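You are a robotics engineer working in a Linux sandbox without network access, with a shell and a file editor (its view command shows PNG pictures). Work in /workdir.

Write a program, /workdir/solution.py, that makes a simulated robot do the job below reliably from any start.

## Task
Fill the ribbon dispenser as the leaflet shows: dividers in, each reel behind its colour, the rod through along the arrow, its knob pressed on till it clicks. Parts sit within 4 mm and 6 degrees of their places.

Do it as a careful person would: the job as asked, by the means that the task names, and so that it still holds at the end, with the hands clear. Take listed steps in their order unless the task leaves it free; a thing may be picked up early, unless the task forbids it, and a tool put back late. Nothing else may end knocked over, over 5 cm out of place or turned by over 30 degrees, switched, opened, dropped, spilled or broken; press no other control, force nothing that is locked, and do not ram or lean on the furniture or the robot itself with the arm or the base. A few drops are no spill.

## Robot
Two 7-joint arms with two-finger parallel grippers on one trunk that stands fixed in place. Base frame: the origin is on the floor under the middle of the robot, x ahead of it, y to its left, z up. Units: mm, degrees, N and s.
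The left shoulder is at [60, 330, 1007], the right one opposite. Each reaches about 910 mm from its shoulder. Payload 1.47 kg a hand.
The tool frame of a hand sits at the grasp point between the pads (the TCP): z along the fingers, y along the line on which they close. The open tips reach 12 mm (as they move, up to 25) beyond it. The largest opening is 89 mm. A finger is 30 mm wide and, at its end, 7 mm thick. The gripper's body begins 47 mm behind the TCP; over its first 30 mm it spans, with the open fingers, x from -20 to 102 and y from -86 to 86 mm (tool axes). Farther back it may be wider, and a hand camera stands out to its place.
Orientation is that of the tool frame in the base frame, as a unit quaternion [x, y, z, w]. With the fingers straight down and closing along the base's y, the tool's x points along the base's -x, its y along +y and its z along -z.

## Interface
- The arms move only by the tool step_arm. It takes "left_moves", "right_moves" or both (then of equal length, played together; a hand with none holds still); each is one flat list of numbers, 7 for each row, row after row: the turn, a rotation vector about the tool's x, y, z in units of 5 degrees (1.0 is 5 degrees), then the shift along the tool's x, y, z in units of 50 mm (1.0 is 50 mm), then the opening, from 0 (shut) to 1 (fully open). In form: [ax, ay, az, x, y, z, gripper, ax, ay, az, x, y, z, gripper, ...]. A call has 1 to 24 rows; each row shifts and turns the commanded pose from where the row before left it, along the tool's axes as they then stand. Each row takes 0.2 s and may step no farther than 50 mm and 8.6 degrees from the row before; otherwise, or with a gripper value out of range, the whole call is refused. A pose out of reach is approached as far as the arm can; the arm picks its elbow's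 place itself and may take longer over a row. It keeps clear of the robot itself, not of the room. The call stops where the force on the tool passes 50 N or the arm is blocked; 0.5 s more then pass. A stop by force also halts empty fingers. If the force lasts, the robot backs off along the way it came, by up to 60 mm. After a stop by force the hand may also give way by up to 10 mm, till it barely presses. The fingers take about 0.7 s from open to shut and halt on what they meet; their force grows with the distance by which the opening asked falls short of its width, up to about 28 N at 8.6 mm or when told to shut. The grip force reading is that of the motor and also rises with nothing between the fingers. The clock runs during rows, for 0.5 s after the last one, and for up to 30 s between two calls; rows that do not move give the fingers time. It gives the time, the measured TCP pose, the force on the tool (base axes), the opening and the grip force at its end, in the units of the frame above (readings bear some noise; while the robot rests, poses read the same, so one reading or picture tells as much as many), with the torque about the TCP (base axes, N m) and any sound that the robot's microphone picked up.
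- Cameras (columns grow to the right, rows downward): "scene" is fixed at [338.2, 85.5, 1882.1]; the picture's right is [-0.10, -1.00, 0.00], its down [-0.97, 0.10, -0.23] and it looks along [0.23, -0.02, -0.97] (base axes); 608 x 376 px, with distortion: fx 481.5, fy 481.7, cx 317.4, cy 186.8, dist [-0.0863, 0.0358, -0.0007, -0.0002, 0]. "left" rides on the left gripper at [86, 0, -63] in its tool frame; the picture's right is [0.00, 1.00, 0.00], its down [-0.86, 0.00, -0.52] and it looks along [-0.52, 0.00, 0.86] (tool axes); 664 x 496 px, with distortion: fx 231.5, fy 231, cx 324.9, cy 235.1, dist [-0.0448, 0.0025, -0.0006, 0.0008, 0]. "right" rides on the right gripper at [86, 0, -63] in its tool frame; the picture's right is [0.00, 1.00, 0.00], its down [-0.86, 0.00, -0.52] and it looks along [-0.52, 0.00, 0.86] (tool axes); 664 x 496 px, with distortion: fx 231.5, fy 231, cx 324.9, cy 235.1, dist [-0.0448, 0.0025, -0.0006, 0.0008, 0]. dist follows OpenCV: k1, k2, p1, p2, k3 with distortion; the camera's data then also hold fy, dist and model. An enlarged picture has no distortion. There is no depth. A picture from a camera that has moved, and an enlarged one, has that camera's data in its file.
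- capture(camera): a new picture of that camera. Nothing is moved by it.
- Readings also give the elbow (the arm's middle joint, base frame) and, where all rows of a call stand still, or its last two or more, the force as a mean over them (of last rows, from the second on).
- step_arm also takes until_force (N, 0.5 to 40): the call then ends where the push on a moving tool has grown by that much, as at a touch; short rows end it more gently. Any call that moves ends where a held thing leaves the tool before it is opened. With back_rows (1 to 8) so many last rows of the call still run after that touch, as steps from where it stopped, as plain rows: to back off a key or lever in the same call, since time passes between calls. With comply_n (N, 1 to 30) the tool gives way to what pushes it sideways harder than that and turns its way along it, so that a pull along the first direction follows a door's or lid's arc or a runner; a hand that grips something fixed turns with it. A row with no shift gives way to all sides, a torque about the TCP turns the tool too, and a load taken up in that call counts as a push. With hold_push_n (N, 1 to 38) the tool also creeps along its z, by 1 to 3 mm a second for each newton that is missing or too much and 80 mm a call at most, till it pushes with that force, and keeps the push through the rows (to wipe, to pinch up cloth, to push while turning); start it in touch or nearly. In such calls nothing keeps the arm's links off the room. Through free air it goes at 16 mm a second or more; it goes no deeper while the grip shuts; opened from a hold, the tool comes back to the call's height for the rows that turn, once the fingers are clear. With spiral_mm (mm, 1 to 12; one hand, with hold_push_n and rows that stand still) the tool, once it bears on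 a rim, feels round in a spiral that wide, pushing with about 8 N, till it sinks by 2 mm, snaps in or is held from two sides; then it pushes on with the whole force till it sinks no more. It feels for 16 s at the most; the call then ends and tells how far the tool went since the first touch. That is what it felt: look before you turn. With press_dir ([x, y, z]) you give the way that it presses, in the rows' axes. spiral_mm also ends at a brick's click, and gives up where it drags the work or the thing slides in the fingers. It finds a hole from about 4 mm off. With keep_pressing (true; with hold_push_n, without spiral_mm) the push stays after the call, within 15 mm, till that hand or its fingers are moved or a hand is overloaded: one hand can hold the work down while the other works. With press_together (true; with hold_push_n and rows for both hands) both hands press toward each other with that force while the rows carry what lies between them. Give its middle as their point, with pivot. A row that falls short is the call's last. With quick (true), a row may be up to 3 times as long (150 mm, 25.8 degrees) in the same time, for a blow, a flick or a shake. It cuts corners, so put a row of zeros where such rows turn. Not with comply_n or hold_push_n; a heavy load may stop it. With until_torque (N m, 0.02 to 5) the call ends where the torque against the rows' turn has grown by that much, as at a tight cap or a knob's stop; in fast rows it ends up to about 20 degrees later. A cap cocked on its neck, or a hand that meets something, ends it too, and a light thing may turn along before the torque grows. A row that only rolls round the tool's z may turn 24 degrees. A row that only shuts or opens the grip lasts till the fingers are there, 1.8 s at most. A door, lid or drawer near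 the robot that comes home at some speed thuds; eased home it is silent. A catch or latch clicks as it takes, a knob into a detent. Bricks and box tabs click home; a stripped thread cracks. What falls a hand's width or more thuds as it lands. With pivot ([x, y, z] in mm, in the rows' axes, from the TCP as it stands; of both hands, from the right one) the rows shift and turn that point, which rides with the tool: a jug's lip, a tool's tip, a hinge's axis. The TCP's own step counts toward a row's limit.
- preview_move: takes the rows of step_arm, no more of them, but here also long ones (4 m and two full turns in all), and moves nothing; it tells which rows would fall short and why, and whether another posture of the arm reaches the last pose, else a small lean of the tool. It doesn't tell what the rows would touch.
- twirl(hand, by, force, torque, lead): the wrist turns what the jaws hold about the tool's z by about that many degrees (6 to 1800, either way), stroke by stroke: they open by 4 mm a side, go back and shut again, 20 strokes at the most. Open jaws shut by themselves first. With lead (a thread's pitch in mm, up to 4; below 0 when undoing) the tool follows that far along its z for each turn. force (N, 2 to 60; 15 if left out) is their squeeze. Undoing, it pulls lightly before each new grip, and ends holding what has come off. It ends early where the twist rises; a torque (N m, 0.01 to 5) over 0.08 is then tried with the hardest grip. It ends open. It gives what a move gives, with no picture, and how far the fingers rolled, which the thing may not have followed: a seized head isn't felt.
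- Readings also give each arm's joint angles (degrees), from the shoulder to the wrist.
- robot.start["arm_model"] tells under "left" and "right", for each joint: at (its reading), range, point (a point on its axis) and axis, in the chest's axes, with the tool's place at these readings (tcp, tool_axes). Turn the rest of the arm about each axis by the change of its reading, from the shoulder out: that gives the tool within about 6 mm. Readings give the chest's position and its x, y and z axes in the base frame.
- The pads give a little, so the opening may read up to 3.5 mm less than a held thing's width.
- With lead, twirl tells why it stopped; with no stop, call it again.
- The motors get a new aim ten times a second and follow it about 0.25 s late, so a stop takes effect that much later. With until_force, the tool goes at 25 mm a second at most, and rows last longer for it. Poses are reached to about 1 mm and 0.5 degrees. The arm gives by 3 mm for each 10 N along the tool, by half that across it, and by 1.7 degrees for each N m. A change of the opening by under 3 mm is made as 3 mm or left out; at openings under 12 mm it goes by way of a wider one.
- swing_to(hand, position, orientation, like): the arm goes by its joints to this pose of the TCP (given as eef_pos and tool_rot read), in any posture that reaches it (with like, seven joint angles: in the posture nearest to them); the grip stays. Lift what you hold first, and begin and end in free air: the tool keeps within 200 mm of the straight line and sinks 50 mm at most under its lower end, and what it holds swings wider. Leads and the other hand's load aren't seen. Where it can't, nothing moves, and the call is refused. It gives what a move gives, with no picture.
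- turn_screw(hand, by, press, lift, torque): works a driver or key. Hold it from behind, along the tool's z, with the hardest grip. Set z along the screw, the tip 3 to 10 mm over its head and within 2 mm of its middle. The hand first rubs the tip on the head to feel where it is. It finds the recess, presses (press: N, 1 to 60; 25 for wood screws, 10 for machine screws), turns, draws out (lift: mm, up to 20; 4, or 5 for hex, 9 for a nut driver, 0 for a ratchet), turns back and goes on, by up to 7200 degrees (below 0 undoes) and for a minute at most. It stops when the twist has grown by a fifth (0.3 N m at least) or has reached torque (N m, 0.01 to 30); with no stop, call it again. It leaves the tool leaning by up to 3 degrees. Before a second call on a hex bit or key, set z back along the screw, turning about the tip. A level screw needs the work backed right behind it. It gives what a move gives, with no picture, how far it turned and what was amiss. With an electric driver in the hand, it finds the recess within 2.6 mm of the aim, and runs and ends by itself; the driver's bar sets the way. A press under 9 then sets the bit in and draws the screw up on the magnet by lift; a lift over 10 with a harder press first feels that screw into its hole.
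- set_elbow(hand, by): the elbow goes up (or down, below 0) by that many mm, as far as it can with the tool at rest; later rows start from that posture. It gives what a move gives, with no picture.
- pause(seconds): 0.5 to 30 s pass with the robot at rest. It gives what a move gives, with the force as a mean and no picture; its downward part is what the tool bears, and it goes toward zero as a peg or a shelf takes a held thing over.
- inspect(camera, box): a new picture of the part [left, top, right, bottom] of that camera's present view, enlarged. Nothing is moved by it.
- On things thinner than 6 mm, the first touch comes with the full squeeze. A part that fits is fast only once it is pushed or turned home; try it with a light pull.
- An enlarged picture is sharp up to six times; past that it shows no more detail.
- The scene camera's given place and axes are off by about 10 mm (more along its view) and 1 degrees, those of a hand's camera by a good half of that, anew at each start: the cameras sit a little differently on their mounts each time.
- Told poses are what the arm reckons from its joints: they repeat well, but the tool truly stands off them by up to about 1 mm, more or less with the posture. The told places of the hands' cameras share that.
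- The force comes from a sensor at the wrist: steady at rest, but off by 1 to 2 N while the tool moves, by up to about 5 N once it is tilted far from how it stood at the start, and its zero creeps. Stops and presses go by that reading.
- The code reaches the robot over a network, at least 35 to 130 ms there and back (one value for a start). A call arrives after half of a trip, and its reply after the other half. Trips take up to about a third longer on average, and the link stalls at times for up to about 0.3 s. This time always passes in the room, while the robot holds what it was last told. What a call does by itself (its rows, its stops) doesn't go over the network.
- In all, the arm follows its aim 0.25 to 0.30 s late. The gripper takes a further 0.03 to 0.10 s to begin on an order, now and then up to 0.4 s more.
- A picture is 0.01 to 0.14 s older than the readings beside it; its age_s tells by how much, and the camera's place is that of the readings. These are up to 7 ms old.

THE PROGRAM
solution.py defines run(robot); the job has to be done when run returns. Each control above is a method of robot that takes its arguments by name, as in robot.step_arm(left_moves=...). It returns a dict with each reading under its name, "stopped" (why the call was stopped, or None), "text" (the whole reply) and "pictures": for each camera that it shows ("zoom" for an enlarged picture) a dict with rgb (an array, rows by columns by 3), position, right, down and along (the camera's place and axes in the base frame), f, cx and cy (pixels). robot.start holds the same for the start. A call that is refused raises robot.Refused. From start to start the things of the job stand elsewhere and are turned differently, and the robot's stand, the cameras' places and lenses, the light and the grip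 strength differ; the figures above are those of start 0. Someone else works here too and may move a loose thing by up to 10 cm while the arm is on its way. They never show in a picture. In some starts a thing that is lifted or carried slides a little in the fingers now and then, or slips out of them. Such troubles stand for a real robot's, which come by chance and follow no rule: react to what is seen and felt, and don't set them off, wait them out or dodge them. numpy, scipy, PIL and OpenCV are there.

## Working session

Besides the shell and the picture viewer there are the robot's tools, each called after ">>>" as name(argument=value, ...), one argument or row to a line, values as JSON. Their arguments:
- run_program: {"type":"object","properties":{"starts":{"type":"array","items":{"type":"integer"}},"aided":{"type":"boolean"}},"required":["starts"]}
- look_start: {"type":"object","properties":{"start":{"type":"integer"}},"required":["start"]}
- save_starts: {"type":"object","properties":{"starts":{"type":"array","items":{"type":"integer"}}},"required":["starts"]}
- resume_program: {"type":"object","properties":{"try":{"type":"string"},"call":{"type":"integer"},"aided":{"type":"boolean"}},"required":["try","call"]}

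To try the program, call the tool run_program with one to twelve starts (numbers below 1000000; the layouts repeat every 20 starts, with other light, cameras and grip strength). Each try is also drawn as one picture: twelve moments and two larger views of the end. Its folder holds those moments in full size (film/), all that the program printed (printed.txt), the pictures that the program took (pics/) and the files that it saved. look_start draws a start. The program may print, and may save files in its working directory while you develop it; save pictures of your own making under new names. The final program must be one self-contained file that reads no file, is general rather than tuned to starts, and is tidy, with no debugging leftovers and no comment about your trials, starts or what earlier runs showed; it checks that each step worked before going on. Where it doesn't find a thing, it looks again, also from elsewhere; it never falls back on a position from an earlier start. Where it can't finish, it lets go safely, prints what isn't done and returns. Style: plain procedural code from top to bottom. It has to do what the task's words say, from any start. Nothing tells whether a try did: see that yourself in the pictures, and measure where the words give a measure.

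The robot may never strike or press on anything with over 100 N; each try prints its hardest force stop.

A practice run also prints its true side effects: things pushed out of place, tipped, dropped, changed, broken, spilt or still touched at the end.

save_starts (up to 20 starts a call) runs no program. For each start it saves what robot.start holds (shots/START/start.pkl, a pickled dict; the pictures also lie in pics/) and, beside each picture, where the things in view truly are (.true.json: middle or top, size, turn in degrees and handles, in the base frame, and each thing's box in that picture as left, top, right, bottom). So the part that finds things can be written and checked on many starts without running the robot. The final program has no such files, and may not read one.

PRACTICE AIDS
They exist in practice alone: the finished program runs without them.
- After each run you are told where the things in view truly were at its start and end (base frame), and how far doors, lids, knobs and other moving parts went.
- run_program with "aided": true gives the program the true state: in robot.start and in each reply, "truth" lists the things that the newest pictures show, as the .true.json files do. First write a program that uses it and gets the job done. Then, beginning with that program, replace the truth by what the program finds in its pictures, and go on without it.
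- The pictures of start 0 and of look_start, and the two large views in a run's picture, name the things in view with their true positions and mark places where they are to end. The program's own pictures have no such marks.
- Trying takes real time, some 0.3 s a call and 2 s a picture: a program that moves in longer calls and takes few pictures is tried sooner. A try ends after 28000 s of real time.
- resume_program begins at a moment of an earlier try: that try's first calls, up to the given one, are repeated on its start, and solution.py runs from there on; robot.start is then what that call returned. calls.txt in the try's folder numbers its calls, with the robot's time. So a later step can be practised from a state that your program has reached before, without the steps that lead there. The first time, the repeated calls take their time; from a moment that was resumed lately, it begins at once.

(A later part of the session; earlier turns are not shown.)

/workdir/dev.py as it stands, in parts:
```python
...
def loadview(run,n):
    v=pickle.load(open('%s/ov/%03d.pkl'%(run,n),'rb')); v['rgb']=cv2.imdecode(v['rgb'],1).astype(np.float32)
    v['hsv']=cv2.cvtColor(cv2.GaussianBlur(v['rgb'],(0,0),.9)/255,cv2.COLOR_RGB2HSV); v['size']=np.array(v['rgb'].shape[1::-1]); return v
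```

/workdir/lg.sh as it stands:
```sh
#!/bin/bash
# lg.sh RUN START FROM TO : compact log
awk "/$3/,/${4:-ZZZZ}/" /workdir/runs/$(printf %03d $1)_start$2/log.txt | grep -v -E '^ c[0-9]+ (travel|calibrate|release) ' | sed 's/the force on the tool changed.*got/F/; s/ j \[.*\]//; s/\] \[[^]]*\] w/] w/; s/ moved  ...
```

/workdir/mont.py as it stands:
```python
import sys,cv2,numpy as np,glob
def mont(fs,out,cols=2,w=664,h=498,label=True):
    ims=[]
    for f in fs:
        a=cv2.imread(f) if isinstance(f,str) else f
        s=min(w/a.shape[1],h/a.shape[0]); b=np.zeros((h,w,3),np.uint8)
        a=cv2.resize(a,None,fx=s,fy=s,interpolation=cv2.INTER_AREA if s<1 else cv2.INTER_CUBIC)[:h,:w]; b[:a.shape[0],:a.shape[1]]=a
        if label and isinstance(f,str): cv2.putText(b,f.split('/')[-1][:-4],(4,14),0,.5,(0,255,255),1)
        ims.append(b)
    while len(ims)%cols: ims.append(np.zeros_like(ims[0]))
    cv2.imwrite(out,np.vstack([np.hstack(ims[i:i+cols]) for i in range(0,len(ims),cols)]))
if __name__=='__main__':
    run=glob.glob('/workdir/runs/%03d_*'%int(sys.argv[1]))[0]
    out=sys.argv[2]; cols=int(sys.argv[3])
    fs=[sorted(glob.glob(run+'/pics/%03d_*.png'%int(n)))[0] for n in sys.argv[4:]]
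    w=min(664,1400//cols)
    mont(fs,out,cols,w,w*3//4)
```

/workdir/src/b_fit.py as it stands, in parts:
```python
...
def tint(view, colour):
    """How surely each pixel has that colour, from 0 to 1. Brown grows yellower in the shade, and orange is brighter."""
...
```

>>> run_program(
  starts=[0,2,4,7,14,5,6,8,9,11,13,15],
  aided=true,
)

```text
start 0: the program ran to its end; ended at 983 s after 559 calls; force stops 0; side effects: none; picture: runs/015_start0/film.png
truly, at the start (base frame, mm): dispenser frame middle [581.0, -10.0, 768.0], turned 153.0 degrees; ribbon divider middle [687.0, 426.0, 768.0], turned -90.0 degrees; ribbon divider middle [687.0, 378.0, 768.0], turned -90.0 degrees; ribbon divider middle [687.0, 330.0, 768.0], turned -90.0 degrees; ribbon divider middle [687.0, 282.0, 768.0], turned -90.0 degrees; ribbon divider middle [687.0, 234.0, 768.0], turned -90.0 degrees; blue satin reel middle [670.0, -260.0, 771.0], turned -180.0 degrees; yellow satin reel middle [560.0, -335.0, 771.0], turned -180.0 degrees; red satin reel middle [560.0, -185.0, 771.0], turned -180.0 degrees; green satin reel middle [670.0, -185.0, 771.0], turned -180.0 degrees; purple satin reel middle [670.0, -335.0, 771.0], turned -180.0 degrees; orange satin reel middle [560.0, -260.0, 771.0], turned -180.0 degrees; ribbon rod middle [594.0, 330.0, 763.0], turned 0.0 degrees; rod end knob middle [535.0, 290.0, 762.0], turned -82.0 degrees
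truly, at the end (base frame, mm): dispenser frame middle [538.0, 45.0, 768.0], turned -90.0 degrees; ribbon divider middle [538.0, 122.0, 773.0], turned -90.0 degrees; ribbon divider middle [537.0, 84.0, 773.0], turned -90.0 degrees; ribbon divider middle [538.0, 8.0, 773.0], turned -90.0 degrees; ribbon divider middle [538.0, -30.0, 773.0], turned -90.0 degrees; ribbon divider middle [538.0, 46.0, 773.0], turned -90.0 degrees; blue satin reel middle [538.0, 139.0, 776.0], turned -180.0 degrees; yellow satin reel middle [538.0, 101.0, 776.0], turned 0.0 degrees; red satin reel middle [537.0, 63.0, 776.0], turned 0.0 degrees; green satin reel middle [539.0, 25.0, 776.0], turned 0.0 degrees; purple satin reel middle [538.0, -13.0, 776.0], turned 0.0 degrees; orange satin reel middle [538.0, -51.0, 776.0], turned 0.0 degrees; ribbon rod middle [537.0, 48.0, 775.0], turned -180.0 degrees; rod end knob middle [537.0, -85.0, 775.0], turned 0.0 degrees; pink parts tray middle [637.0, 330.0, 752.0], turned -90.0 degrees; white reel tray middle [631.0, -260.0, 746.0], turned -90.0 degrees
Trouble: the fingers did not shut on the frame.
The dispenser is filled.

start 2: the program ran to its end; ended at 939 s after 549 calls; force stops 0; side effects: none; picture: runs/015_start2/film.png
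truly, at the start (base frame, mm): dispenser frame middle [521.0, 53.0, 768.0], turned -1.0 degrees; ribbon divider middle [587.0, 426.0, 768.0], turned -90.0 degrees; ribbon divider middle [587.0, 378.0, 768.0], turned -90.0 degrees; ribbon divider middle [587.0, 330.0, 768.0], turned -90.0 degrees; ribbon divider middle [587.0, 282.0, 768.0], turned -90.0 degrees; ribbon divider middle [587.0, 234.0, 768.0], turned -90.0 degrees; blue satin reel middle [557.0, -260.0, 771.0], turned -180.0 degrees; yellow satin reel middle [447.0, -335.0, 771.0], turned -180.0 degrees; red satin reel middle [447.0, -185.0, 771.0], turned -180.0 degrees; green satin reel middle [557.0, -185.0, 771.0], turned -180.0 degrees; purple satin reel middle [557.0, -335.0, 771.0], turned -180.0 degrees; orange satin reel middle [447.0, -260.0, 771.0], turned -180.0 degrees; ribbon rod middle [494.0, 330.0, 763.0], turned 0.0 degrees; rod end knob middle [435.0, 290.0, 762.0], turned -82.0 degrees; white reel tray middle [517.0, -260.0, 746.0], turned -90.0 degrees; pink parts tray middle [535.0, 330.0, 752.0], turned -90.0 degrees
truly, at the end (base frame, mm): dispenser frame middle [546.0, 38.0, 768.0], turned -90.0 degrees; ribbon divider middle [546.0, 38.0, 773.0], turned -90.0 degrees; ribbon divider middle [546.0, -37.0, 773.0], turned -90.0 degrees; ribbon divider middle [545.0, 1.0, 773.0], turned -90.0 degrees; ribbon divider middle [546.0, 77.0, 773.0], turned -90.0 degrees; ribbon divider middle [546.0, 115.0, 773.0], turned -90.0 degrees; blue satin reel middle [545.0, 132.0, 776.0], turned -180.0 degrees; yellow satin reel middle [546.0, 94.0, 776.0], turned 0.0 degrees; red satin reel middle [546.0, 56.0, 776.0], turned 0.0 degrees; green satin reel middle [546.0, 19.0, 776.0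], turned 0.0 degrees; purple satin reel middle [546.0, -20.0, 776.0], turned 0.0 degrees; orange satin reel middle [547.0, -58.0, 776.0], turned 0.0 degrees; ribbon rod middle [545.0, 41.0, 775.0], turned 0.0 degrees; rod end knob middle [546.0, -92.0, 775.0], turned 180.0 degrees; pink parts tray middle [535.0, 329.0, 752.0], turned -90.0 degrees; white reel tray middle [517.0, -260.0, 746.0], turned -90.0 degrees
Trouble: the label can't be read.
Trouble: the divider 1 lies where no hand can take it.
The dispenser is filled.

start 4: the program ran to its end; ended at 865 s after 499 calls; force stops 0; side effects: none; picture: runs/015_start4/film.png
truly, at the start (base frame, mm): dispenser frame middle [541.0, 82.0, 768.0], turned -20.0 degrees; ribbon divider middle [636.0, 470.0, 768.0], turned -93.0 degrees; ribbon divider middle [634.0, 422.0, 768.0], turned -93.0 degrees; ribbon divider middle [631.0, 374.0, 768.0], turned -93.0 degrees; ribbon divider middle [629.0, 326.0, 768.0], turned -93.0 degrees; ribbon divider middle [626.0, 278.0, 768.0], turned -93.0 degrees; blue satin reel middle [611.0, -196.0, 771.0], turned 180.0 degrees; yellow satin reel middle [500.0, -270.0, 771.0], turned 180.0 degrees; red satin reel middle [502.0, -120.0, 771.0], turned 180.0 degrees; green satin reel middle [612.0, -121.0, 771.0], turned 180.0 degrees; purple satin reel middle [610.0, -271.0, 771.0], turned 180.0 degrees; orange satin reel middle [501.0, -195.0, 771.0], turned 180.0 degrees; ribbon rod middle [539.0, 379.0, 763.0], turned -3.0 degrees; rod end knob middle [477.0, 342.0, 762.0], turned -85.0 degrees; white reel tray middle [571.0, -195.0, 746.0], turned -90.0 degrees
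truly, at the end (base frame, mm): dispenser frame middle [490.0, 94.0, 768.0], turned -90.0 degrees; ribbon divider middle [489.0, 94.0, 773.0], turned -90.0 degrees; ribbon divider middle [490.0, 56.0, 773.0], turned -90.0 degrees; ribbon divider middle [490.0, 18.0, 773.0], turned -90.0 degrees; ribbon divider middle [490.0, 170.0, 773.0], turned -90.0 degrees; ribbon divider middle [490.0, 132.0, 773.0], turned -90.0 degrees; blue satin reel middle [489.0, 189.0, 776.0], turned 0.0 degrees; yellow satin reel middle [490.0, 150.0, 776.0], turned 0.0 degrees; red satin reel middle [490.0, 113.0, 776.0], turned 0.0 degrees; green satin reel middle [491.0, 74.0, 776.0], turned 0.0 degrees; purple satin reel middle [491.0, 36.0, 776.0], turned 0.0 degrees; orange satin reel middle [491.0, -2.0, 776.0], turned 0.0 degrees; ribbon rod middle [489.0, 97.0, 775.0], turned 0.0 degrees; rod end knob middle [490.0, -36.0, 775.0], turned 1.0 degrees; pink parts tray middle [579.0, 376.0, 752.0], turned -93.0 degrees; white reel tray middle [572.0, -195.0, 746.0], turned -90.0 degrees
The dispenser is filled.

start 7: the program ran to its end; ended at 933 s after 570 calls; force stops 0; side effects: none; picture: runs/015_start7/film.png
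truly, at the start (base frame, mm): dispenser frame middle [638.0, -136.0, 768.0], turned -31.0 degrees; ribbon divider middle [737.0, 276.0, 768.0], turned -90.0 degrees; ribbon divider middle [737.0, 228.0, 768.0], turned -90.0 degrees; ribbon divider middle [737.0, 180.0, 768.0], turned -90.0 degrees; ribbon divider middle [737.0, 132.0, 768.0], turned -90.0 degrees; ribbon divider middle [737.0, 84.0, 768.0], turned -90.0 degrees; blue satin reel middle [732.0, -396.0, 771.0], turned -179.0 degrees; yellow satin reel middle [624.0, -473.0, 771.0], turned -179.0 degrees; red satin reel middle [620.0, -323.0, 771.0], turned -179.0 degrees; green satin reel middle [730.0, -321.0, 771.0], turned -179.0 degrees; purple satin reel middle [734.0, -471.0, 771.0], turned -179.0 degrees; orange satin reel middle [622.0, -398.0, 771.0], turned -179.0 degrees; ribbon rod middle [644.0, 180.0, 763.0], turned 0.0 degrees; rod end knob middle [585.0, 140.0, 762.0], turned -82.0 degrees
truly, at the end (base frame, mm): dispenser frame middle [589.0, -108.0, 768.0], turned -90.0 degrees; ribbon divider middle [589.0, -31.0, 773.0], turned -90.0 degrees; ribbon divider middle [589.0, -107.0, 773.0], turned -90.0 degrees; ribbon divider middle [589.0, -146.0, 773.0], turned -90.0 degrees; ribbon divider middle [589.0, -183.0, 773.0], turned -90.0 degrees; ribbon divider middle [589.0, -70.0, 773.0], turned -90.0 degrees; blue satin reel middle [586.0, -13.0, 776.0], turned 0.0 degrees; yellow satin reel middle [589.0, -50.0, 776.0], turned -15.0 degrees; red satin reel middle [590.0, -89.0, 776.0], turned -178.0 degrees; green satin reel middle [589.0, -127.0, 776.0], turned -178.0 degrees; purple satin reel middle [589.0, -164.0, 776.0], turned -177.0 degrees; orange satin reel middle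 [590.0, -203.0, 776.0], turned -177.0 degrees; ribbon rod middle [678.0, 97.0, 801.0], turned -14.0 degrees; rod end knob middle [694.0, -103.0, 751.0], turned 30.0 degrees; white reel tray middle [691.0, -397.0, 746.0], turned -89.0 degrees
Trouble: the rod is not where it was.
Trouble: the rod is not where it was.
Trouble: the rod is not where it was.
Trouble: the rod is not where it was.
Trouble: the rod is not where it was.
Trouble: the rod is not where it was.
Trouble: the rod is not where it was.
Trouble: the rod is not where it was.
Stopped: the rod does not go into its place. Not done: rod, knob.

start 14: the program ran to its end; ended at 759 s after 466 calls; force stops 0; side effects: none; picture: runs/015_start14/film.png
truly, at the start (base frame, mm): dispenser frame middle [638.0, -15.0, 768.0], turned -175.0 degrees; ribbon divider middle [737.0, 426.0, 768.0], turned -90.0 degrees; ribbon divider middle [737.0, 378.0, 768.0], turned -90.0 degrees; ribbon divider middle [737.0, 330.0, 768.0], turned -90.0 degrees; ribbon divider middle [737.0, 282.0, 768.0], turned -90.0 degrees; ribbon divider middle [737.0, 234.0, 768.0], turned -90.0 degrees; blue satin reel middle [716.0, -243.0, 771.0], turned -175.0 degrees; yellow satin reel middle [612.0, -327.0, 771.0], turned -175.0 degrees; red satin reel middle [600.0, -177.0, 771.0], turned -175.0 degrees; green satin reel middle [709.0, -168.0, 771.0], turned -175.0 degrees; purple satin reel middle [722.0, -318.0, 771.0], turned -175.0 degrees; orange satin reel middle [606.0, -252.0, 771.0], turned -175.0 degrees; ribbon rod middle [644.0, 330.0, 763.0], turned 0.0 degrees; rod end knob middle [585.0, 290.0, 762.0], turned -82.0 degrees
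truly, at the end (base frame, mm): dispenser frame middle [588.0, 26.0, 768.0], turned -90.0 degrees; ribbon divider middle [588.0, 64.0, 773.0], turned -90.0 degrees; ribbon divider middle [588.0, 27.0, 773.0], turned -90.0 degrees; ribbon divider middle [708.0, 91.0, 771.0], turned -90.0 degrees; ribbon divider middle [588.0, -50.0, 773.0], turned -90.0 degrees; ribbon divider middle [588.0, -12.0, 773.0], turned -90.0 degrees; blue satin reel middle [716.0, -243.0, 771.0], turned -175.0 degrees; yellow satin reel middle [612.0, -327.0, 771.0], turned -175.0 degrees; red satin reel middle [600.0, -177.0, 771.0], turned -175.0 degrees; green satin reel middle [709.0, -168.0, 771.0], turned -175.0 degrees; purple satin reel middle [722.0, -318.0, 771.0], turned -175.0 degrees; orange satin reel middle [606.0, -252.0, 771.0], turned -175.0 degrees; ribbon rod middle [644.0, 330.0, 763.0], turned 0.0 degrees; rod end knob middle [585.0, 290.0, 762.0], turned -82.0 degrees; pink parts tray middle [685.0, 330.0, 752.0], turned -90.0 degrees; white reel tray middle [676.0, -246.0, 746.0], turned -85.0 degrees
Trouble: the divider 2 slipped out.
Trouble: the divider 2 lies where no hand can take it.
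Trouble: the divider 2 lies where no hand can take it.
Trouble: the divider 2 does not sit in the fingers as it should.
Trouble: the divider 5 is not where it was.
Trouble: the divider 5 is not where it was.
Trouble: the fingers met something beside the divider 5.
Trouble: the divider 5 lies where no hand can take it.
Trouble: the divider 5 is not where it was.
Trouble: the divider 5 is not where it was.
Trouble: the divider 5 lies where no hand can take it.
Trouble: the divider 5 lies where no hand can take it.
Stopped: the divider 5 does not go into its place. Not done: divider 5, blue reel, yellow reel, red reel, green reel, purple reel, orange reel, rod, knob.

start 5: the program ran to its end; ended at 848 s after 522 calls; force stops 0; side effects: none; picture: runs/015_start5/film.png
truly, at the start (base frame, mm): dispenser frame middle [461.0, -109.0, 768.0], turned -173.0 degrees; ribbon divider middle [537.0, 276.0, 768.0], turned -90.0 degrees; ribbon divider middle [537.0, 228.0, 768.0], turned -90.0 degrees; ribbon divider middle [537.0, 180.0, 768.0], turned -90.0 degrees; ribbon divider middle [537.0, 132.0, 768.0], turned -90.0 degrees; ribbon divider middle [537.0, 84.0, 768.0], turned -90.0 degrees; blue satin reel middle [510.0, -401.0, 771.0], turned 176.0 degrees; yellow satin reel middle [395.0, -468.0, 771.0], turned 176.0 degrees; red satin reel middle [405.0, -318.0, 771.0], turned 176.0 degrees; green satin reel middle [515.0, -326.0, 771.0], turned 176.0 degrees; purple satin reel middle [505.0, -475.0, 771.0], turned 176.0 degrees; orange satin reel middle [400.0, -393.0, 771.0], turned 176.0 degrees; ribbon rod middle [444.0, 180.0, 763.0], turned 0.0 degrees; rod end knob middle [385.0, 140.0, 762.0], turned -82.0 degrees; pink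 parts tray middle [485.0, 180.0, 752.0], turned -90.0 degrees; ribbon dispenser leaflet middle [763.0, -103.0, 873.0], turned -87.0 degrees
truly, at the end (base frame, mm): dispenser frame middle [494.0, -100.0, 768.0], turned -90.0 degrees; ribbon divider middle [495.0, -24.0, 773.0], turned -90.0 degrees; ribbon divider middle [495.0, -62.0, 773.0], turned -90.0 degrees; ribbon divider middle [494.0, -138.0, 773.0], turned -90.0 degrees; ribbon divider middle [493.0, -176.0, 773.0], turned -90.0 degrees; ribbon divider middle [494.0, -100.0, 773.0], turned -90.0 degrees; blue satin reel middle [494.0, -6.0, 776.0], turned 0.0 degrees; yellow satin reel middle [495.0, -45.0, 776.0], turned -1.0 degrees; red satin reel middle [495.0, -83.0, 776.0], turned -1.0 degrees; green satin reel middle [494.0, -121.0, 776.0], turned 0.0 degrees; purple satin reel middle [494.0, -159.0, 776.0], turned 0.0 degrees; orange satin reel middle [493.0, -197.0, 776.0], turned 0.0 degrees; ribbon rod middle [494.0, -97.0, 775.0], turned 0.0 degrees; rod end knob middle [493.0, -230.0, 775.0], turned 179.0 degrees; white reel tray middle [471.0, -398.0, 746.0], turned -94.0 degrees; pink parts tray middle [485.0, 179.0, 752.0], turned -90.0 degrees
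Trouble: the fingers did not shut on the frame.
Trouble: the frame slipped out.
The dispenser is filled.

start 6: the program ran to its end; ended at 267 s after 159 calls; force stops 0; side effects: none; picture: runs/015_start6/film.png
truly, at the start (base frame, mm): dispenser frame middle [566.0, -27.0, 768.0], turned 117.0 degrees; ribbon divider middle [637.0, 376.0, 768.0], turned -90.0 degrees; ribbon divider middle [637.0, 328.0, 768.0], turned -90.0 degrees; ribbon divider middle [637.0, 280.0, 768.0], turned -90.0 degrees; ribbon divider middle [637.0, 232.0, 768.0], turned -90.0 degrees; ribbon divider middle [637.0, 184.0, 768.0], turned -90.0 degrees; blue satin reel middle [620.0, -310.0, 771.0], turned -180.0 degrees; yellow satin reel middle [510.0, -385.0, 771.0], turned -180.0 degrees; red satin reel middle [510.0, -235.0, 771.0], turned -180.0 degrees; green satin reel middle [620.0, -235.0, 771.0], turned -180.0 degrees; purple satin reel middle [620.0, -385.0, 771.0], turned -180.0 degrees; orange satin reel middle [510.0, -310.0, 771.0], turned -180.0 degrees; ribbon rod middle [544.0, 280.0, 763.0], turned 0.0 degrees; rod end knob middle [485.0, 240.0, 762.0], turned -82.0 degrees; pink parts tray middle [585.0, 280.0, 752.0], turned -90.0 degrees; white reel tray middle [580.0, -310.0, 746.0], turned -90.0 degrees
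truly, at the end (base frame, mm): dispenser frame middle [566.0, -27.0, 768.0], turned 117.0 degrees; ribbon divider middle [637.0, 376.0, 768.0], turned -90.0 degrees; ribbon divider middle [637.0, 328.0, 768.0], turned -90.0 degrees; ribbon divider middle [637.0, 280.0, 768.0], turned -90.0 degrees; ribbon divider middle [637.0, 232.0, 768.0], turned -90.0 degrees; ribbon divider middle [637.0, 184.0, 768.0], turned -90.0 degrees; blue satin reel middle [620.0, -310.0, 771.0], turned -180.0 degrees; yellow satin reel middle [510.0, -385.0, 771.0], turned -180.0 degrees; red satin reel middle [510.0, -235.0, 771.0], turned -180.0 degrees; green satin reel middle [620.0, -235.0, 771.0], turned -180.0 degrees; purple satin reel middle [620.0, -385.0, 771.0], turned -180.0 degrees; orange satin reel middle [510.0, -310.0, 771.0], turned -180.0 degrees; ribbon rod middle [544.0, 280.0, 763.0], turned 0.0 degrees; rod end knob middle [485.0, 240.0, 762.0], turned -82.0 degrees; white reel tray middle [580.0, -310.0, 746.0], turned -90.0 degrees; pink parts tray middle [585.0, 280.0, 752.0], turned -90.0 degrees
Trouble: the right arm does not reach [ 387. -119.  826.].
Trouble: the right arm does not reach [ 387. -120.  826.].
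Trouble: the right arm does not reach [ 387. -119.  826.].
Trouble: the right arm does not reach [ 387. -119.  826.].
Trouble: the right arm does not reach [ 387. -120.  826.].
Trouble: the right arm does not reach [ 387. -120.  826.].
Stopped: too many troubles. Not done: everything.

start 8: the program ran to its end; ended at 860 s after 530 calls; force stops 0; side effects: none; picture: runs/015_start8/film.png
truly, at the start (base frame, mm): dispenser frame middle [574.0, -89.0, 768.0], turned -10.0 degrees; ribbon divider middle [687.0, 326.0, 768.0], turned -90.0 degrees; ribbon divider middle [687.0, 278.0, 768.0], turned -90.0 degrees; ribbon divider middle [687.0, 230.0, 768.0], turned -90.0 degrees; ribbon divider middle [687.0, 182.0, 768.0], turned -90.0 degrees; ribbon divider middle [687.0, 134.0, 768.0], turned -90.0 degrees; blue satin reel middle [674.0, -339.0, 771.0], turned -180.0 degrees; yellow satin reel middle [564.0, -414.0, 771.0], turned -180.0 degrees; red satin reel middle [564.0, -264.0, 771.0], turned -180.0 degrees; green satin reel middle [674.0, -264.0, 771.0], turned -180.0 degrees; purple satin reel middle [674.0, -414.0, 771.0], turned -180.0 degrees; orange satin reel middle [564.0, -339.0, 771.0], turned -180.0 degrees; ribbon rod middle [594.0, 230.0, 763.0], turned 0.0 degrees; rod end knob middle [535.0, 190.0, 762.0], turned -82.0 degrees; white reel tray middle [634.0, -339.0, 746.0], turned -90.0 degrees; pink parts tray middle [635.0, 230.0, 752.0], turned -90.0 degrees
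truly, at the end (base frame, mm): dispenser frame middle [538.0, -46.0, 768.0], turned -90.0 degrees; ribbon divider middle [538.0, 31.0, 773.0], turned -90.0 degrees; ribbon divider middle [538.0, -8.0, 773.0], turned -90.0 degrees; ribbon divider middle [538.0, -83.0, 773.0], turned -90.0 degrees; ribbon divider middle [538.0, -121.0, 773.0], turned -90.0 degrees; ribbon divider middle [538.0, -45.0, 773.0], turned -90.0 degrees; blue satin reel middle [538.0, 50.0, 776.0], turned 180.0 degrees; yellow satin reel middle [540.0, 11.0, 776.0], turned 0.0 degrees; red satin reel middle [538.0, -27.0, 776.0], turned 0.0 degrees; green satin reel middle [539.0, -65.0, 776.0], turned 0.0 degrees; purple satin reel middle [537.0, -103.0, 776.0], turned 0.0 degrees; orange satin reel middle [538.0, -141.0, 776.0], turned 0.0 degrees; ribbon rod middle [538.0, -43.0, 775.0], turned 0.0 degrees; rod end knob middle [537.0, -176.0, 775.0], turned 0.0 degrees; white reel tray middle [634.0, -339.0, 746.0], turned -90.0 degrees; pink parts tray middle [635.0, 228.0, 752.0], turned -90.0 degrees
Trouble: the divider 1 slipped out.
The dispenser is filled.

start 9: the program ran to its end; ended at 229 s after 159 calls; force stops 0; side effects: none; picture: runs/015_start9/film.png
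truly, at the start (base frame, mm): dispenser frame middle [488.0, -119.0, 768.0], turned -76.0 degrees; ribbon divider middle [539.0, 276.0, 768.0], turned -91.0 degrees; ribbon divider middle [538.0, 228.0, 768.0], turned -91.0 degrees; ribbon divider middle [537.0, 180.0, 768.0], turned -91.0 degrees; ribbon divider middle [536.0, 132.0, 768.0], turned -91.0 degrees; ribbon divider middle [535.0, 84.0, 768.0], turned -91.0 degrees; blue satin reel middle [508.0, -399.0, 771.0], turned -178.0 degrees; yellow satin reel middle [400.0, -477.0, 771.0], turned -178.0 degrees; red satin reel middle [396.0, -327.0, 771.0], turned -178.0 degrees; green satin reel middle [506.0, -324.0, 771.0], turned -178.0 degrees; purple satin reel middle [510.0, -474.0, 771.0], turned -178.0 degrees; orange satin reel middle [398.0, -402.0, 771.0], turned -178.0 degrees; ribbon rod middle [444.0, 181.0, 763.0], turned -1.0 degrees; rod end knob middle [384.0, 143.0, 762.0], turned -83.0 degrees; pink parts tray middle [485.0, 181.0, 752.0], turned -91.0 degrees; white reel tray middle [468.0, -400.0, 746.0], turned -88.0 degrees
truly, at the end (base frame, mm): dispenser frame middle [488.0, -119.0, 768.0], turned -76.0 degrees; ribbon divider middle [539.0, 276.0, 768.0], turned -91.0 degrees; ribbon divider middle [538.0, 228.0, 768.0], turned -91.0 degrees; ribbon divider middle [537.0, 180.0, 768.0], turned -91.0 degrees; ribbon divider middle [536.0, 132.0, 768.0], turned -91.0 degrees; ribbon divider middle [535.0, 84.0, 768.0], turned -91.0 degrees; blue satin reel middle [508.0, -399.0, 771.0], turned -178.0 degrees; yellow satin reel middle [400.0, -477.0, 771.0], turned -178.0 degrees; red satin reel middle [396.0, -327.0, 771.0], turned -178.0 degrees; green satin reel middle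 [506.0, -324.0, 771.0], turned -178.0 degrees; purple satin reel middle [510.0, -474.0, 771.0], turned -178.0 degrees; orange satin reel middle [398.0, -402.0, 771.0], turned -178.0 degrees; ribbon rod middle [444.0, 181.0, 763.0], turned -1.0 degrees; rod end knob middle [384.0, 143.0, 762.0], turned -83.0 degrees; white reel tray middle [468.0, -400.0, 746.0], turned -88.0 degrees; pink parts tray middle [485.0, 181.0, 752.0], turned -91.0 degrees
Trouble: the right arm does not reach [ 292. -168.  826.].
Trouble: the right arm does not reach [ 292. -168.  826.].
Trouble: the right arm does not reach [ 292. -168.  826.].
Trouble: the right arm does not reach [ 292. -168.  826.].
Trouble: the right arm does not reach [ 292. -168.  826.].
Trouble: the right arm does not reach [ 292. -168.  826.].
Stopped: too many troubles. Not done: everything.

start 11: the program ran to its end; ended at 265 s after 159 calls; force stops 0; side effects: none; picture: runs/015_start11/film.png
truly, at the start (base frame, mm): dispenser frame middle [509.0, -53.0, 768.0], turned 50.0 degrees; ribbon divider middle [637.0, 326.0, 768.0], turned -90.0 degrees; ribbon divider middle [637.0, 278.0, 768.0], turned -90.0 degrees; ribbon divider middle [637.0, 230.0, 768.0], turned -90.0 degrees; ribbon divider middle [637.0, 182.0, 768.0], turned -90.0 degrees; ribbon divider middle [637.0, 134.0, 768.0], turned -90.0 degrees; blue satin reel middle [634.0, -337.0, 771.0], turned 180.0 degrees; yellow satin reel middle [524.0, -412.0, 771.0], turned 180.0 degrees; red satin reel middle [525.0, -262.0, 771.0], turned 180.0 degrees; green satin reel middle [635.0, -262.0, 771.0], turned 180.0 degrees; purple satin reel middle [634.0, -412.0, 771.0], turned 180.0 degrees; orange satin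 reel middle [524.0, -337.0, 771.0], turned 180.0 degrees; ribbon rod middle [544.0, 230.0, 763.0], turned 0.0 degrees; rod end knob middle [485.0, 190.0, 762.0], turned -82.0 degrees; pink parts tray middle [585.0, 230.0, 752.0], turned -90.0 degrees; white reel tray middle [594.0, -337.0, 746.0], turned -90.0 degrees
truly, at the end (base frame, mm): dispenser frame middle [509.0, -53.0, 768.0], turned 50.0 degrees; ribbon divider middle [637.0, 326.0, 768.0], turned -90.0 degrees; ribbon divider middle [637.0, 278.0, 768.0], turned -90.0 degrees; ribbon divider middle [637.0, 230.0, 768.0], turned -90.0 degrees; ribbon divider middle [637.0, 182.0, 768.0], turned -90.0 degrees; ribbon divider middle [637.0, 134.0, 768.0], turned -90.0 degrees; blue satin reel middle [634.0, -337.0, 771.0], turned 180.0 degrees; yellow satin reel middle [524.0, -412.0, 771.0], turned 180.0 degrees; red satin reel middle [525.0, -262.0, 771.0], turned 180.0 degrees; green satin reel middle [635.0, -262.0, 771.0], turned 180.0 degrees; purple satin reel middle [634.0, -412.0, 771.0], turned 180.0 degrees; orange satin reel middle [524.0, -337.0, 771.0], turned 180.0 degrees; ribbon rod middle [544.0, 230.0, 763.0], turned 0.0 degrees; rod end knob middle [485.0, 190.0, 762.0], turned -82.0 degrees; white reel tray middle [594.0, -337.0, 746.0], turned -90.0 degrees; pink parts tray middle [585.0, 230.0, 752.0], turned -90.0 degrees
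Trouble: the left arm does not reach [353.  76. 826.].
Trouble: the left arm does not reach [353.  75. 826.].
Trouble: the left arm does not reach [353.  76. 826.].
Trouble: the left arm does not reach [354.  76. 826.].
Trouble: the left arm does not reach [353.  76. 826.].
Trouble: the left arm does not reach [354.  76. 826.].
Stopped: too many troubles. Not done: everything.

start 13: the program ran to its end; ended at 773 s after 571 calls; force stops 0; side effects: none; picture: runs/015_start13/film.png
truly, at the start (base frame, mm): dispenser frame middle [513.0, -79.0, 768.0], turned -40.0 degrees; ribbon divider middle [637.0, 326.0, 768.0], turned -90.0 degrees; ribbon divider middle [637.0, 278.0, 768.0], turned -90.0 degrees; ribbon divider middle [637.0, 230.0, 768.0], turned -90.0 degrees; ribbon divider middle [637.0, 182.0, 768.0], turned -90.0 degrees; ribbon divider middle [637.0, 134.0, 768.0], turned -90.0 degrees; blue satin reel middle [616.0, -354.0, 771.0], turned 176.0 degrees; yellow satin reel middle [501.0, -421.0, 771.0], turned 176.0 degrees; red satin reel middle [511.0, -272.0, 771.0], turned 176.0 degrees; green satin reel middle [621.0, -279.0, 771.0], turned 176.0 degrees; purple satin reel middle [611.0, -429.0, 771.0], turned 176.0 degrees; orange satin reel middle [506.0, -347.0, 771.0], turned 176.0 degrees; ribbon rod middle [544.0, 230.0, 763.0], turned 0.0 degrees; rod end knob middle [485.0, 190.0, 762.0], turned -82.0 degrees; white reel tray middle [576.0, -351.0, 746.0], turned -94.0 degrees; pink parts tray middle [585.0, 230.0, 752.0], turned -90.0 degrees
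truly, at the end (base frame, mm): dispenser frame middle [594.0, -71.0, 768.0], turned -90.0 degrees; ribbon divider middle [595.0, -147.0, 773.0], turned -90.0 degrees; ribbon divider middle [637.0, 278.0, 768.0], turned -90.0 degrees; ribbon divider middle [637.0, 230.0, 768.0], turned -90.0 degrees; ribbon divider middle [594.0, -108.0, 773.0], turned -90.0 degrees; ribbon divider middle [594.0, -70.0, 773.0], turned -90.0 degrees; blue satin reel middle [616.0, -354.0, 771.0], turned 176.0 degrees; yellow satin reel middle [501.0, -421.0, 771.0], turned 176.0 degrees; red satin reel middle [511.0, -272.0, 771.0], turned 176.0 degrees; green satin reel middle [621.0, -279.0, 771.0], turned 176.0 degrees; purple satin reel middle [611.0, -429.0, 771.0], turned 176.0 degrees; orange satin reel middle [506.0, -347.0, 771.0], turned 176.0 degrees; ribbon rod middle [544.0, 230.0, 763.0], turned 0.0 degrees; rod end knob middle [485.0, 190.0, 762.0], turned -85.0 degrees; white reel tray middle [576.0, -351.0, 746.0], turned -94.0 degrees; pink parts tray middle [585.0, 230.0, 752.0], turned -90.0 degrees
Trouble: the divider 4 is not to be found.
Trouble: the divider 4 is not to be found.
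Trouble: the divider 4 is not to be found.
Trouble: the divider 4 is not to be found.
Trouble: the divider 4 is not to be found.
Trouble: the divider 4 is not to be found.
Trouble: the divider 4 is not to be found.
Trouble: the divider 4 is not to be found.
Stopped: the divider 4 does not go into its place. Not done: divider 4, divider 5, blue reel, yellow reel, red reel, green reel, purple reel, orange reel, rod, knob.

start 15: the program ran to its end; ended at 383 s after 243 calls; force stops 0; side effects: none; picture: runs/015_start15/film.png
truly, at the start (base frame, mm): dispenser frame middle [582.0, -122.0, 768.0], turned -160.0 degrees; ribbon divider middle [687.0, 276.0, 768.0], turned -90.0 degrees; ribbon divider middle [687.0, 228.0, 768.0], turned -90.0 degrees; ribbon divider middle [687.0, 180.0, 768.0], turned -90.0 degrees; ribbon divider middle [687.0, 132.0, 768.0], turned -90.0 degrees; ribbon divider middle [687.0, 84.0, 768.0], turned -90.0 degrees; blue satin reel middle [671.0, -393.0, 771.0], turned 178.0 degrees; yellow satin reel middle [558.0, -463.0, 771.0], turned 178.0 degrees; red satin reel middle [564.0, -314.0, 771.0], turned 178.0 degrees; green satin reel middle [674.0, -318.0, 771.0], turned 178.0 degrees; purple satin reel middle [668.0, -468.0, 771.0], turned 178.0 degrees; orange satin reel middle [561.0, -388.0, 771.0], turned 178.0 degrees; ribbon rod middle [594.0, 180.0, 763.0], turned 0.0 degrees; rod end knob middle [535.0, 140.0, 762.0], turned -82.0 degrees; pink parts tray middle [635.0, 180.0, 752.0], turned -90.0 degrees; white reel tray middle [631.0, -391.0, 746.0], turned -92.0 degrees
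truly, at the end (base frame, mm): dispenser frame middle [582.0, -122.0, 768.0], turned -160.0 degrees; ribbon divider middle [687.0, 276.0, 768.0], turned -90.0 degrees; ribbon divider middle [687.0, 228.0, 768.0], turned -90.0 degrees; ribbon divider middle [687.0, 180.0, 768.0], turned -90.0 degrees; ribbon divider middle [687.0, 132.0, 768.0], turned -90.0 degrees; ribbon divider middle [687.0, 84.0, 768.0], turned -90.0 degrees; blue satin reel middle [671.0, -393.0, 771.0], turned 178.0 degrees; yellow satin reel middle [558.0, -463.0, 771.0], turned 178.0 degrees; red satin reel middle [564.0, -314.0, 771.0], turned 178.0 degrees; green satin reel middle [674.0, -318.0, 771.0], turned 178.0 degrees; purple satin reel middle [668.0, -468.0, 771.0], turned 178.0 degrees; orange satin reel middle [561.0, -388.0, 771.0], turned 178.0 degrees; ribbon rod middle [594.0, 180.0, 763.0], turned 0.0 degrees; rod end knob middle [535.0, 140.0, 762.0], turned -82.0 degrees; white reel tray middle [631.0, -391.0, 746.0], turned -92.0 degrees; pink parts tray middle [635.0, 180.0, 752.0], turned -90.0 degrees
Trouble: the frame is not where it was.
Trouble: the frame is not where it was.
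Trouble: the frame is not where it was.
Trouble: the frame is not where it was.
Trouble: the frame is not where it was.
Trouble: the frame is not where it was.
Stopped: too many troubles. Not done: everything.
```

```bash
cd /workdir; echo "--15"; W=150 ./lg.sh 15 15 '>> find frame' 'PRINT' | head -14; echo "--2";  W=150 ./lg.sh 15 2 '>> find frame' 'PRINT' | head -24 | grep -v '^ c'; W=150 ./lg.sh 15 2 '>> insert_divider divider 1' 'PRINT' | head -9;  echo "--13"; W=150 ./lg.sh 15 13 '>> insert_divider divider 4' 'PRINT' | head -22
```

```text
--15
>> find frame
 fit10 recognise FRAME pics [76] q1.01 [582.7 -121.3 775.9|-0.2 -0.4 20.4] vs [ 0.7 0.7 -0.1] yaw -160.0 tilt 0
<< find [582.7 -121.3 775.9|-0.2 -0.4 20.4]
>> workplace
<< workplace [539.4 -114.0 776.0|0.0 0.0 -90.0]
>> read_label
 fit11 locate_frame FRAME pics [81] q0.23 [582.0 -121.7 775.5|0.1 -0.0 -159.6] vs [ 0. 0.3 -0.5] yaw -160.0 tilt 0
>> let_go
PRINT Trouble: the frame is not where it was.
>> find frame
 fit15 recognise FRAME pics [109] q1.00 [581.8 -122.3 775.0|0.0 -0.2 20.2] vs [-0.2 -0.3 -1. ] yaw -160.0 tilt 0
<< find [581.8 -122.3 775.0|0.0 -0.2 20.2]
>> workplace
<< workplace [538.8 -114.0 776.0|0.0 0.0 -90.0]
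--2
>> find frame
 fit6 recognise FRAME pics [46] q0.64 [543.2 52.6 777.1|0.6 -0.0 -1.1] vs [22.2 -0.3 1.1] yaw -1.0 tilt 0
 fit7 recognise FRAME pics [46, 48] q0.71 [537.9 52.7 776.7|0.8 0.0 -1.0] vs [16.9 -0.2 0.7] yaw -1.0 tilt 0
<< find [537.9 52.7 776.7|0.8 0.0 -1.0]
>> workplace
<< workplace [545.1 26.0 776.0|0.0 0.0 -90.0]
>> read_label
 fit8 locate_frame FRAME pics [52] q0.69 [520.9 53.0 775.9|0.0 0.0 -1.0] vs [-0.1 -0. -0.1] yaw -1.0 tilt 0
 fit9 locate_frame FRAME pics [55] q0.73 [521.0 52.9 775.5|0.0 0.0 -1.0] vs [ 0. -0.1 -0.5] yaw -1.0 tilt 0
<< read_label None
>> move_frame
 TRUE 61 ribbon dispenser leaflet [829.0, 74.0, 873.0] -95.0 0 new
 fit10 locate_frame FRAME pics [61] q1.00 [520.6 52.5 775.5|-0.0 -0.1 178.9] vs [-0.5 -0.5 -0.5] yaw -1.0 tilt 0
 ! call 66 stopped in row 7 (left hand): F []
>> read_label
 TRUE 72 dispenser frame [546.0, 26.0, 768.0] 90.0 0 was [521. 53. 768.]
 TRUE 72 yellow t-shirt [700.0, -530.0, 780.0] None None new
 fit11 locate_frame FRAME pics [72] q0.91 [546.6 25.5 776.4|0.1 -0.0 -90.5] vs [ 0.6 -0.5 0.4] yaw 90.0 tilt 0
>> insert_divider divider 1
>> find divider 1
 fit20 recognise DIVIDER pics [127] q0.66 [587.6 329.9 770.5|-0.1 -0.1 89.9] vs [ 0.6 -0. -0.5] yaw -90.0 tilt 0
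 c128 find l: [420.8 389.8 929.8] h0 err [-0.3 0.06 -0.41] w 88.4 F [0.4, 0.1, -0.3] 
 fit21 recognise DIVIDER pics [127, 129] q0.61 [587.0 329.8 770.9|-0.2 0.1 90.0] vs [ 0. -0.2 -0.1] yaw -90.0 tilt 0
 fit22 recognise DIVIDER pics [130] q0.90 [590.4 377.5 774.7|-93.7 -2.6 -90.0] vs [ 0.4 -0.5 6.8] yaw -90.0 tilt 0
 c131 find l: [381. 540.2 840. ] h0 err [ 0.05 0.43 -0.01] w 88.4 F [0.1, 0.0, 0.0] 
 fit23 recognise DIVIDER pics [130, 132] q0.86 [582.1 377.5 774.9|-88.5 -2.4 -90.8] vs [-7.9 -0.4 6.9] yaw -90.0 tilt 0
<< find [582.1 377.5 774.9|-88.5 -2.4 -90.8]
--13
>> insert_divider divider 4
>> find divider 4
 fit53 recognise DIVIDER pics [210] q0.39 [638.9 279.1 767.6|5.2 19.1 -89.8] vs [ 2.1 2.1 -3.2] yaw -90.0 tilt 0
 fit54 recognise DIVIDER pics [214] q0.51 [638.0 233.6 770.3|-0.0 0.1 89.9] vs [ 1. 3.6 -0.7] yaw -90.0 tilt 0
 c215 find l: [469.7 328. 929.6] h0 err [ 0.75 0.2 -0.32] w 88.9 F [-0.1, -0.3, -0.1] 
 fit55 recognise DIVIDER pics [214, 216] q0.44 [637.9 233.8 771.0|-0.1 0.0 90.0] vs [0.9 3.8 0. ] yaw -90.0 tilt 0
 fit56 recognise DIVIDER pics [220] q0.60 [641.2 239.8 758.4|-149.2 52.1 -76.8] vs [ 3.1 7.5 -8. ] yaw -90.0 tilt 0
 c221 find l: [468.2 167.1 929.3] h0 err [-0.7 -0.65 -0.47] w 88.9 F [-0.2, -0.1, 0.0] 
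 fit57 recognise DIVIDER pics [220, 222] q0.59 [637.4 230.2 770.2|-0.0 0.1 90.1] vs [ 0.4 0.2 -0.8] yaw -90.0 tilt 0
 fit58 recognise DIVIDER pics [223] q0.49 [638.0 277.0 766.5|-0.0 0.1 93.2] vs [ 1. -1. -4.5] yaw -90.0 tilt 0
 fit59 recognise DIVIDER pics [227] q0.61 [638.4 229.3 765.7|-0.0 0.0 89.5] vs [ 1.4 -0.7 -5.3] yaw -90.0 tilt 0
 c228 find l: [468.4 428. 930.2] h0 err [-0.65 -0.1 0.23] w 88.9 F [-0.3, 0.0, 0.0] 
 fit60 recognise DIVIDER pics [227, 229] q0.52 [637.9 231.8 770.0|-0.1 -0.0 86.6] vs [ 0.9 1.8 -1. ] yaw -90.0 tilt 0
 fit61 recognise DIVIDER pics [230] q0.56 [638.2 278.9 768.3|-0.1 0.0 87.0] vs [ 1.2 0.9 -2.7] yaw -90.0 tilt 0
 c231 find l: [428. 397.8 839.6] h0 err [-0.73 -0.25 -0.48] w 88.9 F [-0.2, -0.1, 0.1] 
 fit62 recognise DIVIDER pics [230, 232] q0.56 [638.3 278.8 768.2|-0.1 0.1 87.0] vs [ 1.3 0.8 -2.8] yaw -90.0 tilt 0
 fit63 recognise DIVIDER pics [239] q0.24 [487.4 187.0 767.7|173.2 7.2 177.6] vs [-150. -43.4 2.7] yaw -90.0 tilt 0
 fit64 recognise DIVIDER pics [243] q0.32 [502.2 -322.5 768.9|-0.0 -0.0 176.3] vs [ -92.8 -175.5 -7.1] yaw -90.0 tilt 0
>> let_go
PRINT Trouble: the divider 4 is not to be found.
>> insert_divider divider 4
>> find divider 4
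```

```bash
cd /workdir; python - <<'E'
from mont import mont
import glob
f=lambda s,n:sorted(glob.glob('runs/015_start%d/ov/f%03d_*.jpg'%(s,n)))[0]
mont([f(15,11),f(2,11),f(2,22),f(13,53),f(13,54),f(13,57)],'my/a.png',3,466,350)
E
```

```text
(no output)
```

View /workdir/my/a.png

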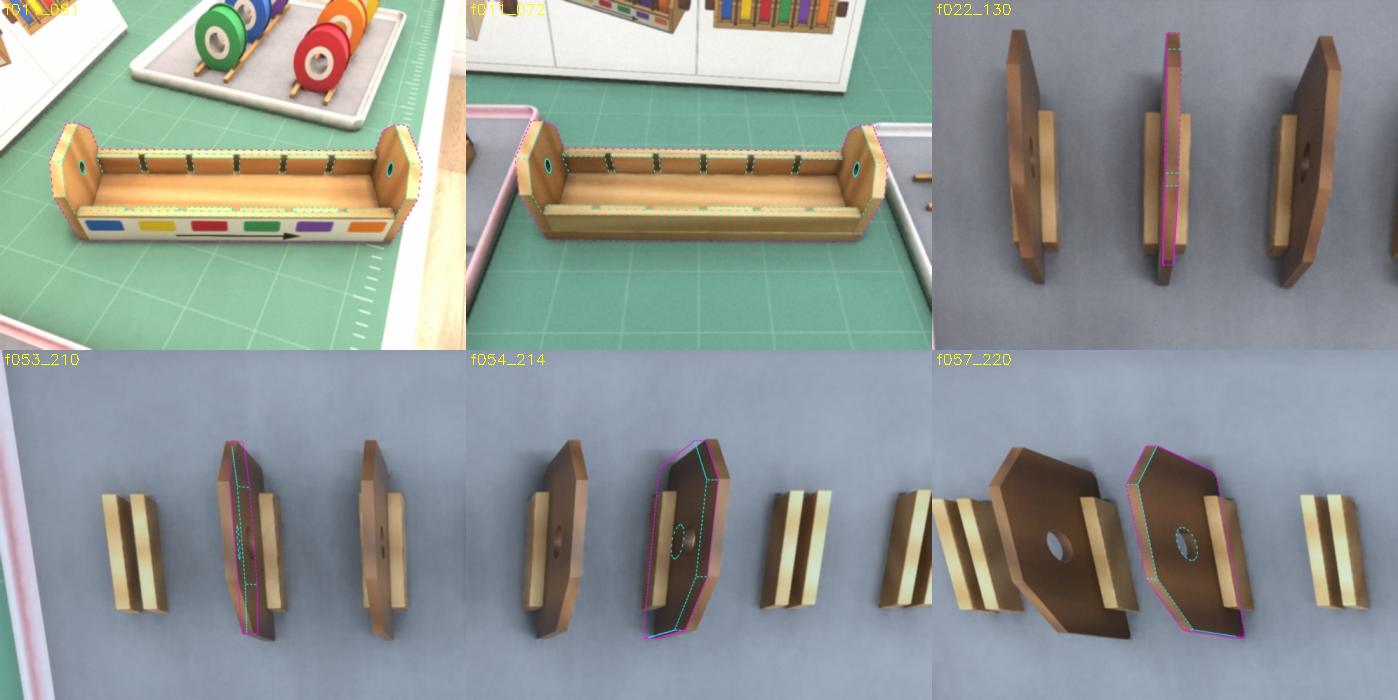

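```bash
cd /workdir; cat > t16.py <<'E'
import dev
from dev import *
ims=[]
g=lambda t:cv2.cvtColor(np.uint8(255*t),cv2.COLOR_GRAY2BGR)
for s,n,c in((15,81,'frame'),(13,214,'brown'),(2,52,'frame')):
    v=loadview('runs/015_start%d'%s,n)
    ims+=[np.clip(v['rgb'],0,255).astype(np.uint8)[...,::-1], g(tint(v,c)), g(tint(v,'mat'))]
    if s==15: print(v['hsv'][400,300],v['hsv'][100,100],v['hsv'][420,100],v['rgb'][400,300])
    if s==13: print(v['hsv'][150,340],v['hsv'][200,345],v['hsv'][200,320],v['hsv'][50,50],v['rgb'][50,50])
mont(ims,'my/a.png',3,400,300)
E
python t16.py
```

```text
[138.     0.26   0.77] [47.41  0.03  0.94] [136.18   0.26   0.77] [145. 196. 160.]
[13.78  0.2   0.23] [22.3   0.36  0.3 ] [21.    0.34  0.27] [215.21   0.17   0.7 ] [148. 160. 178.]
```

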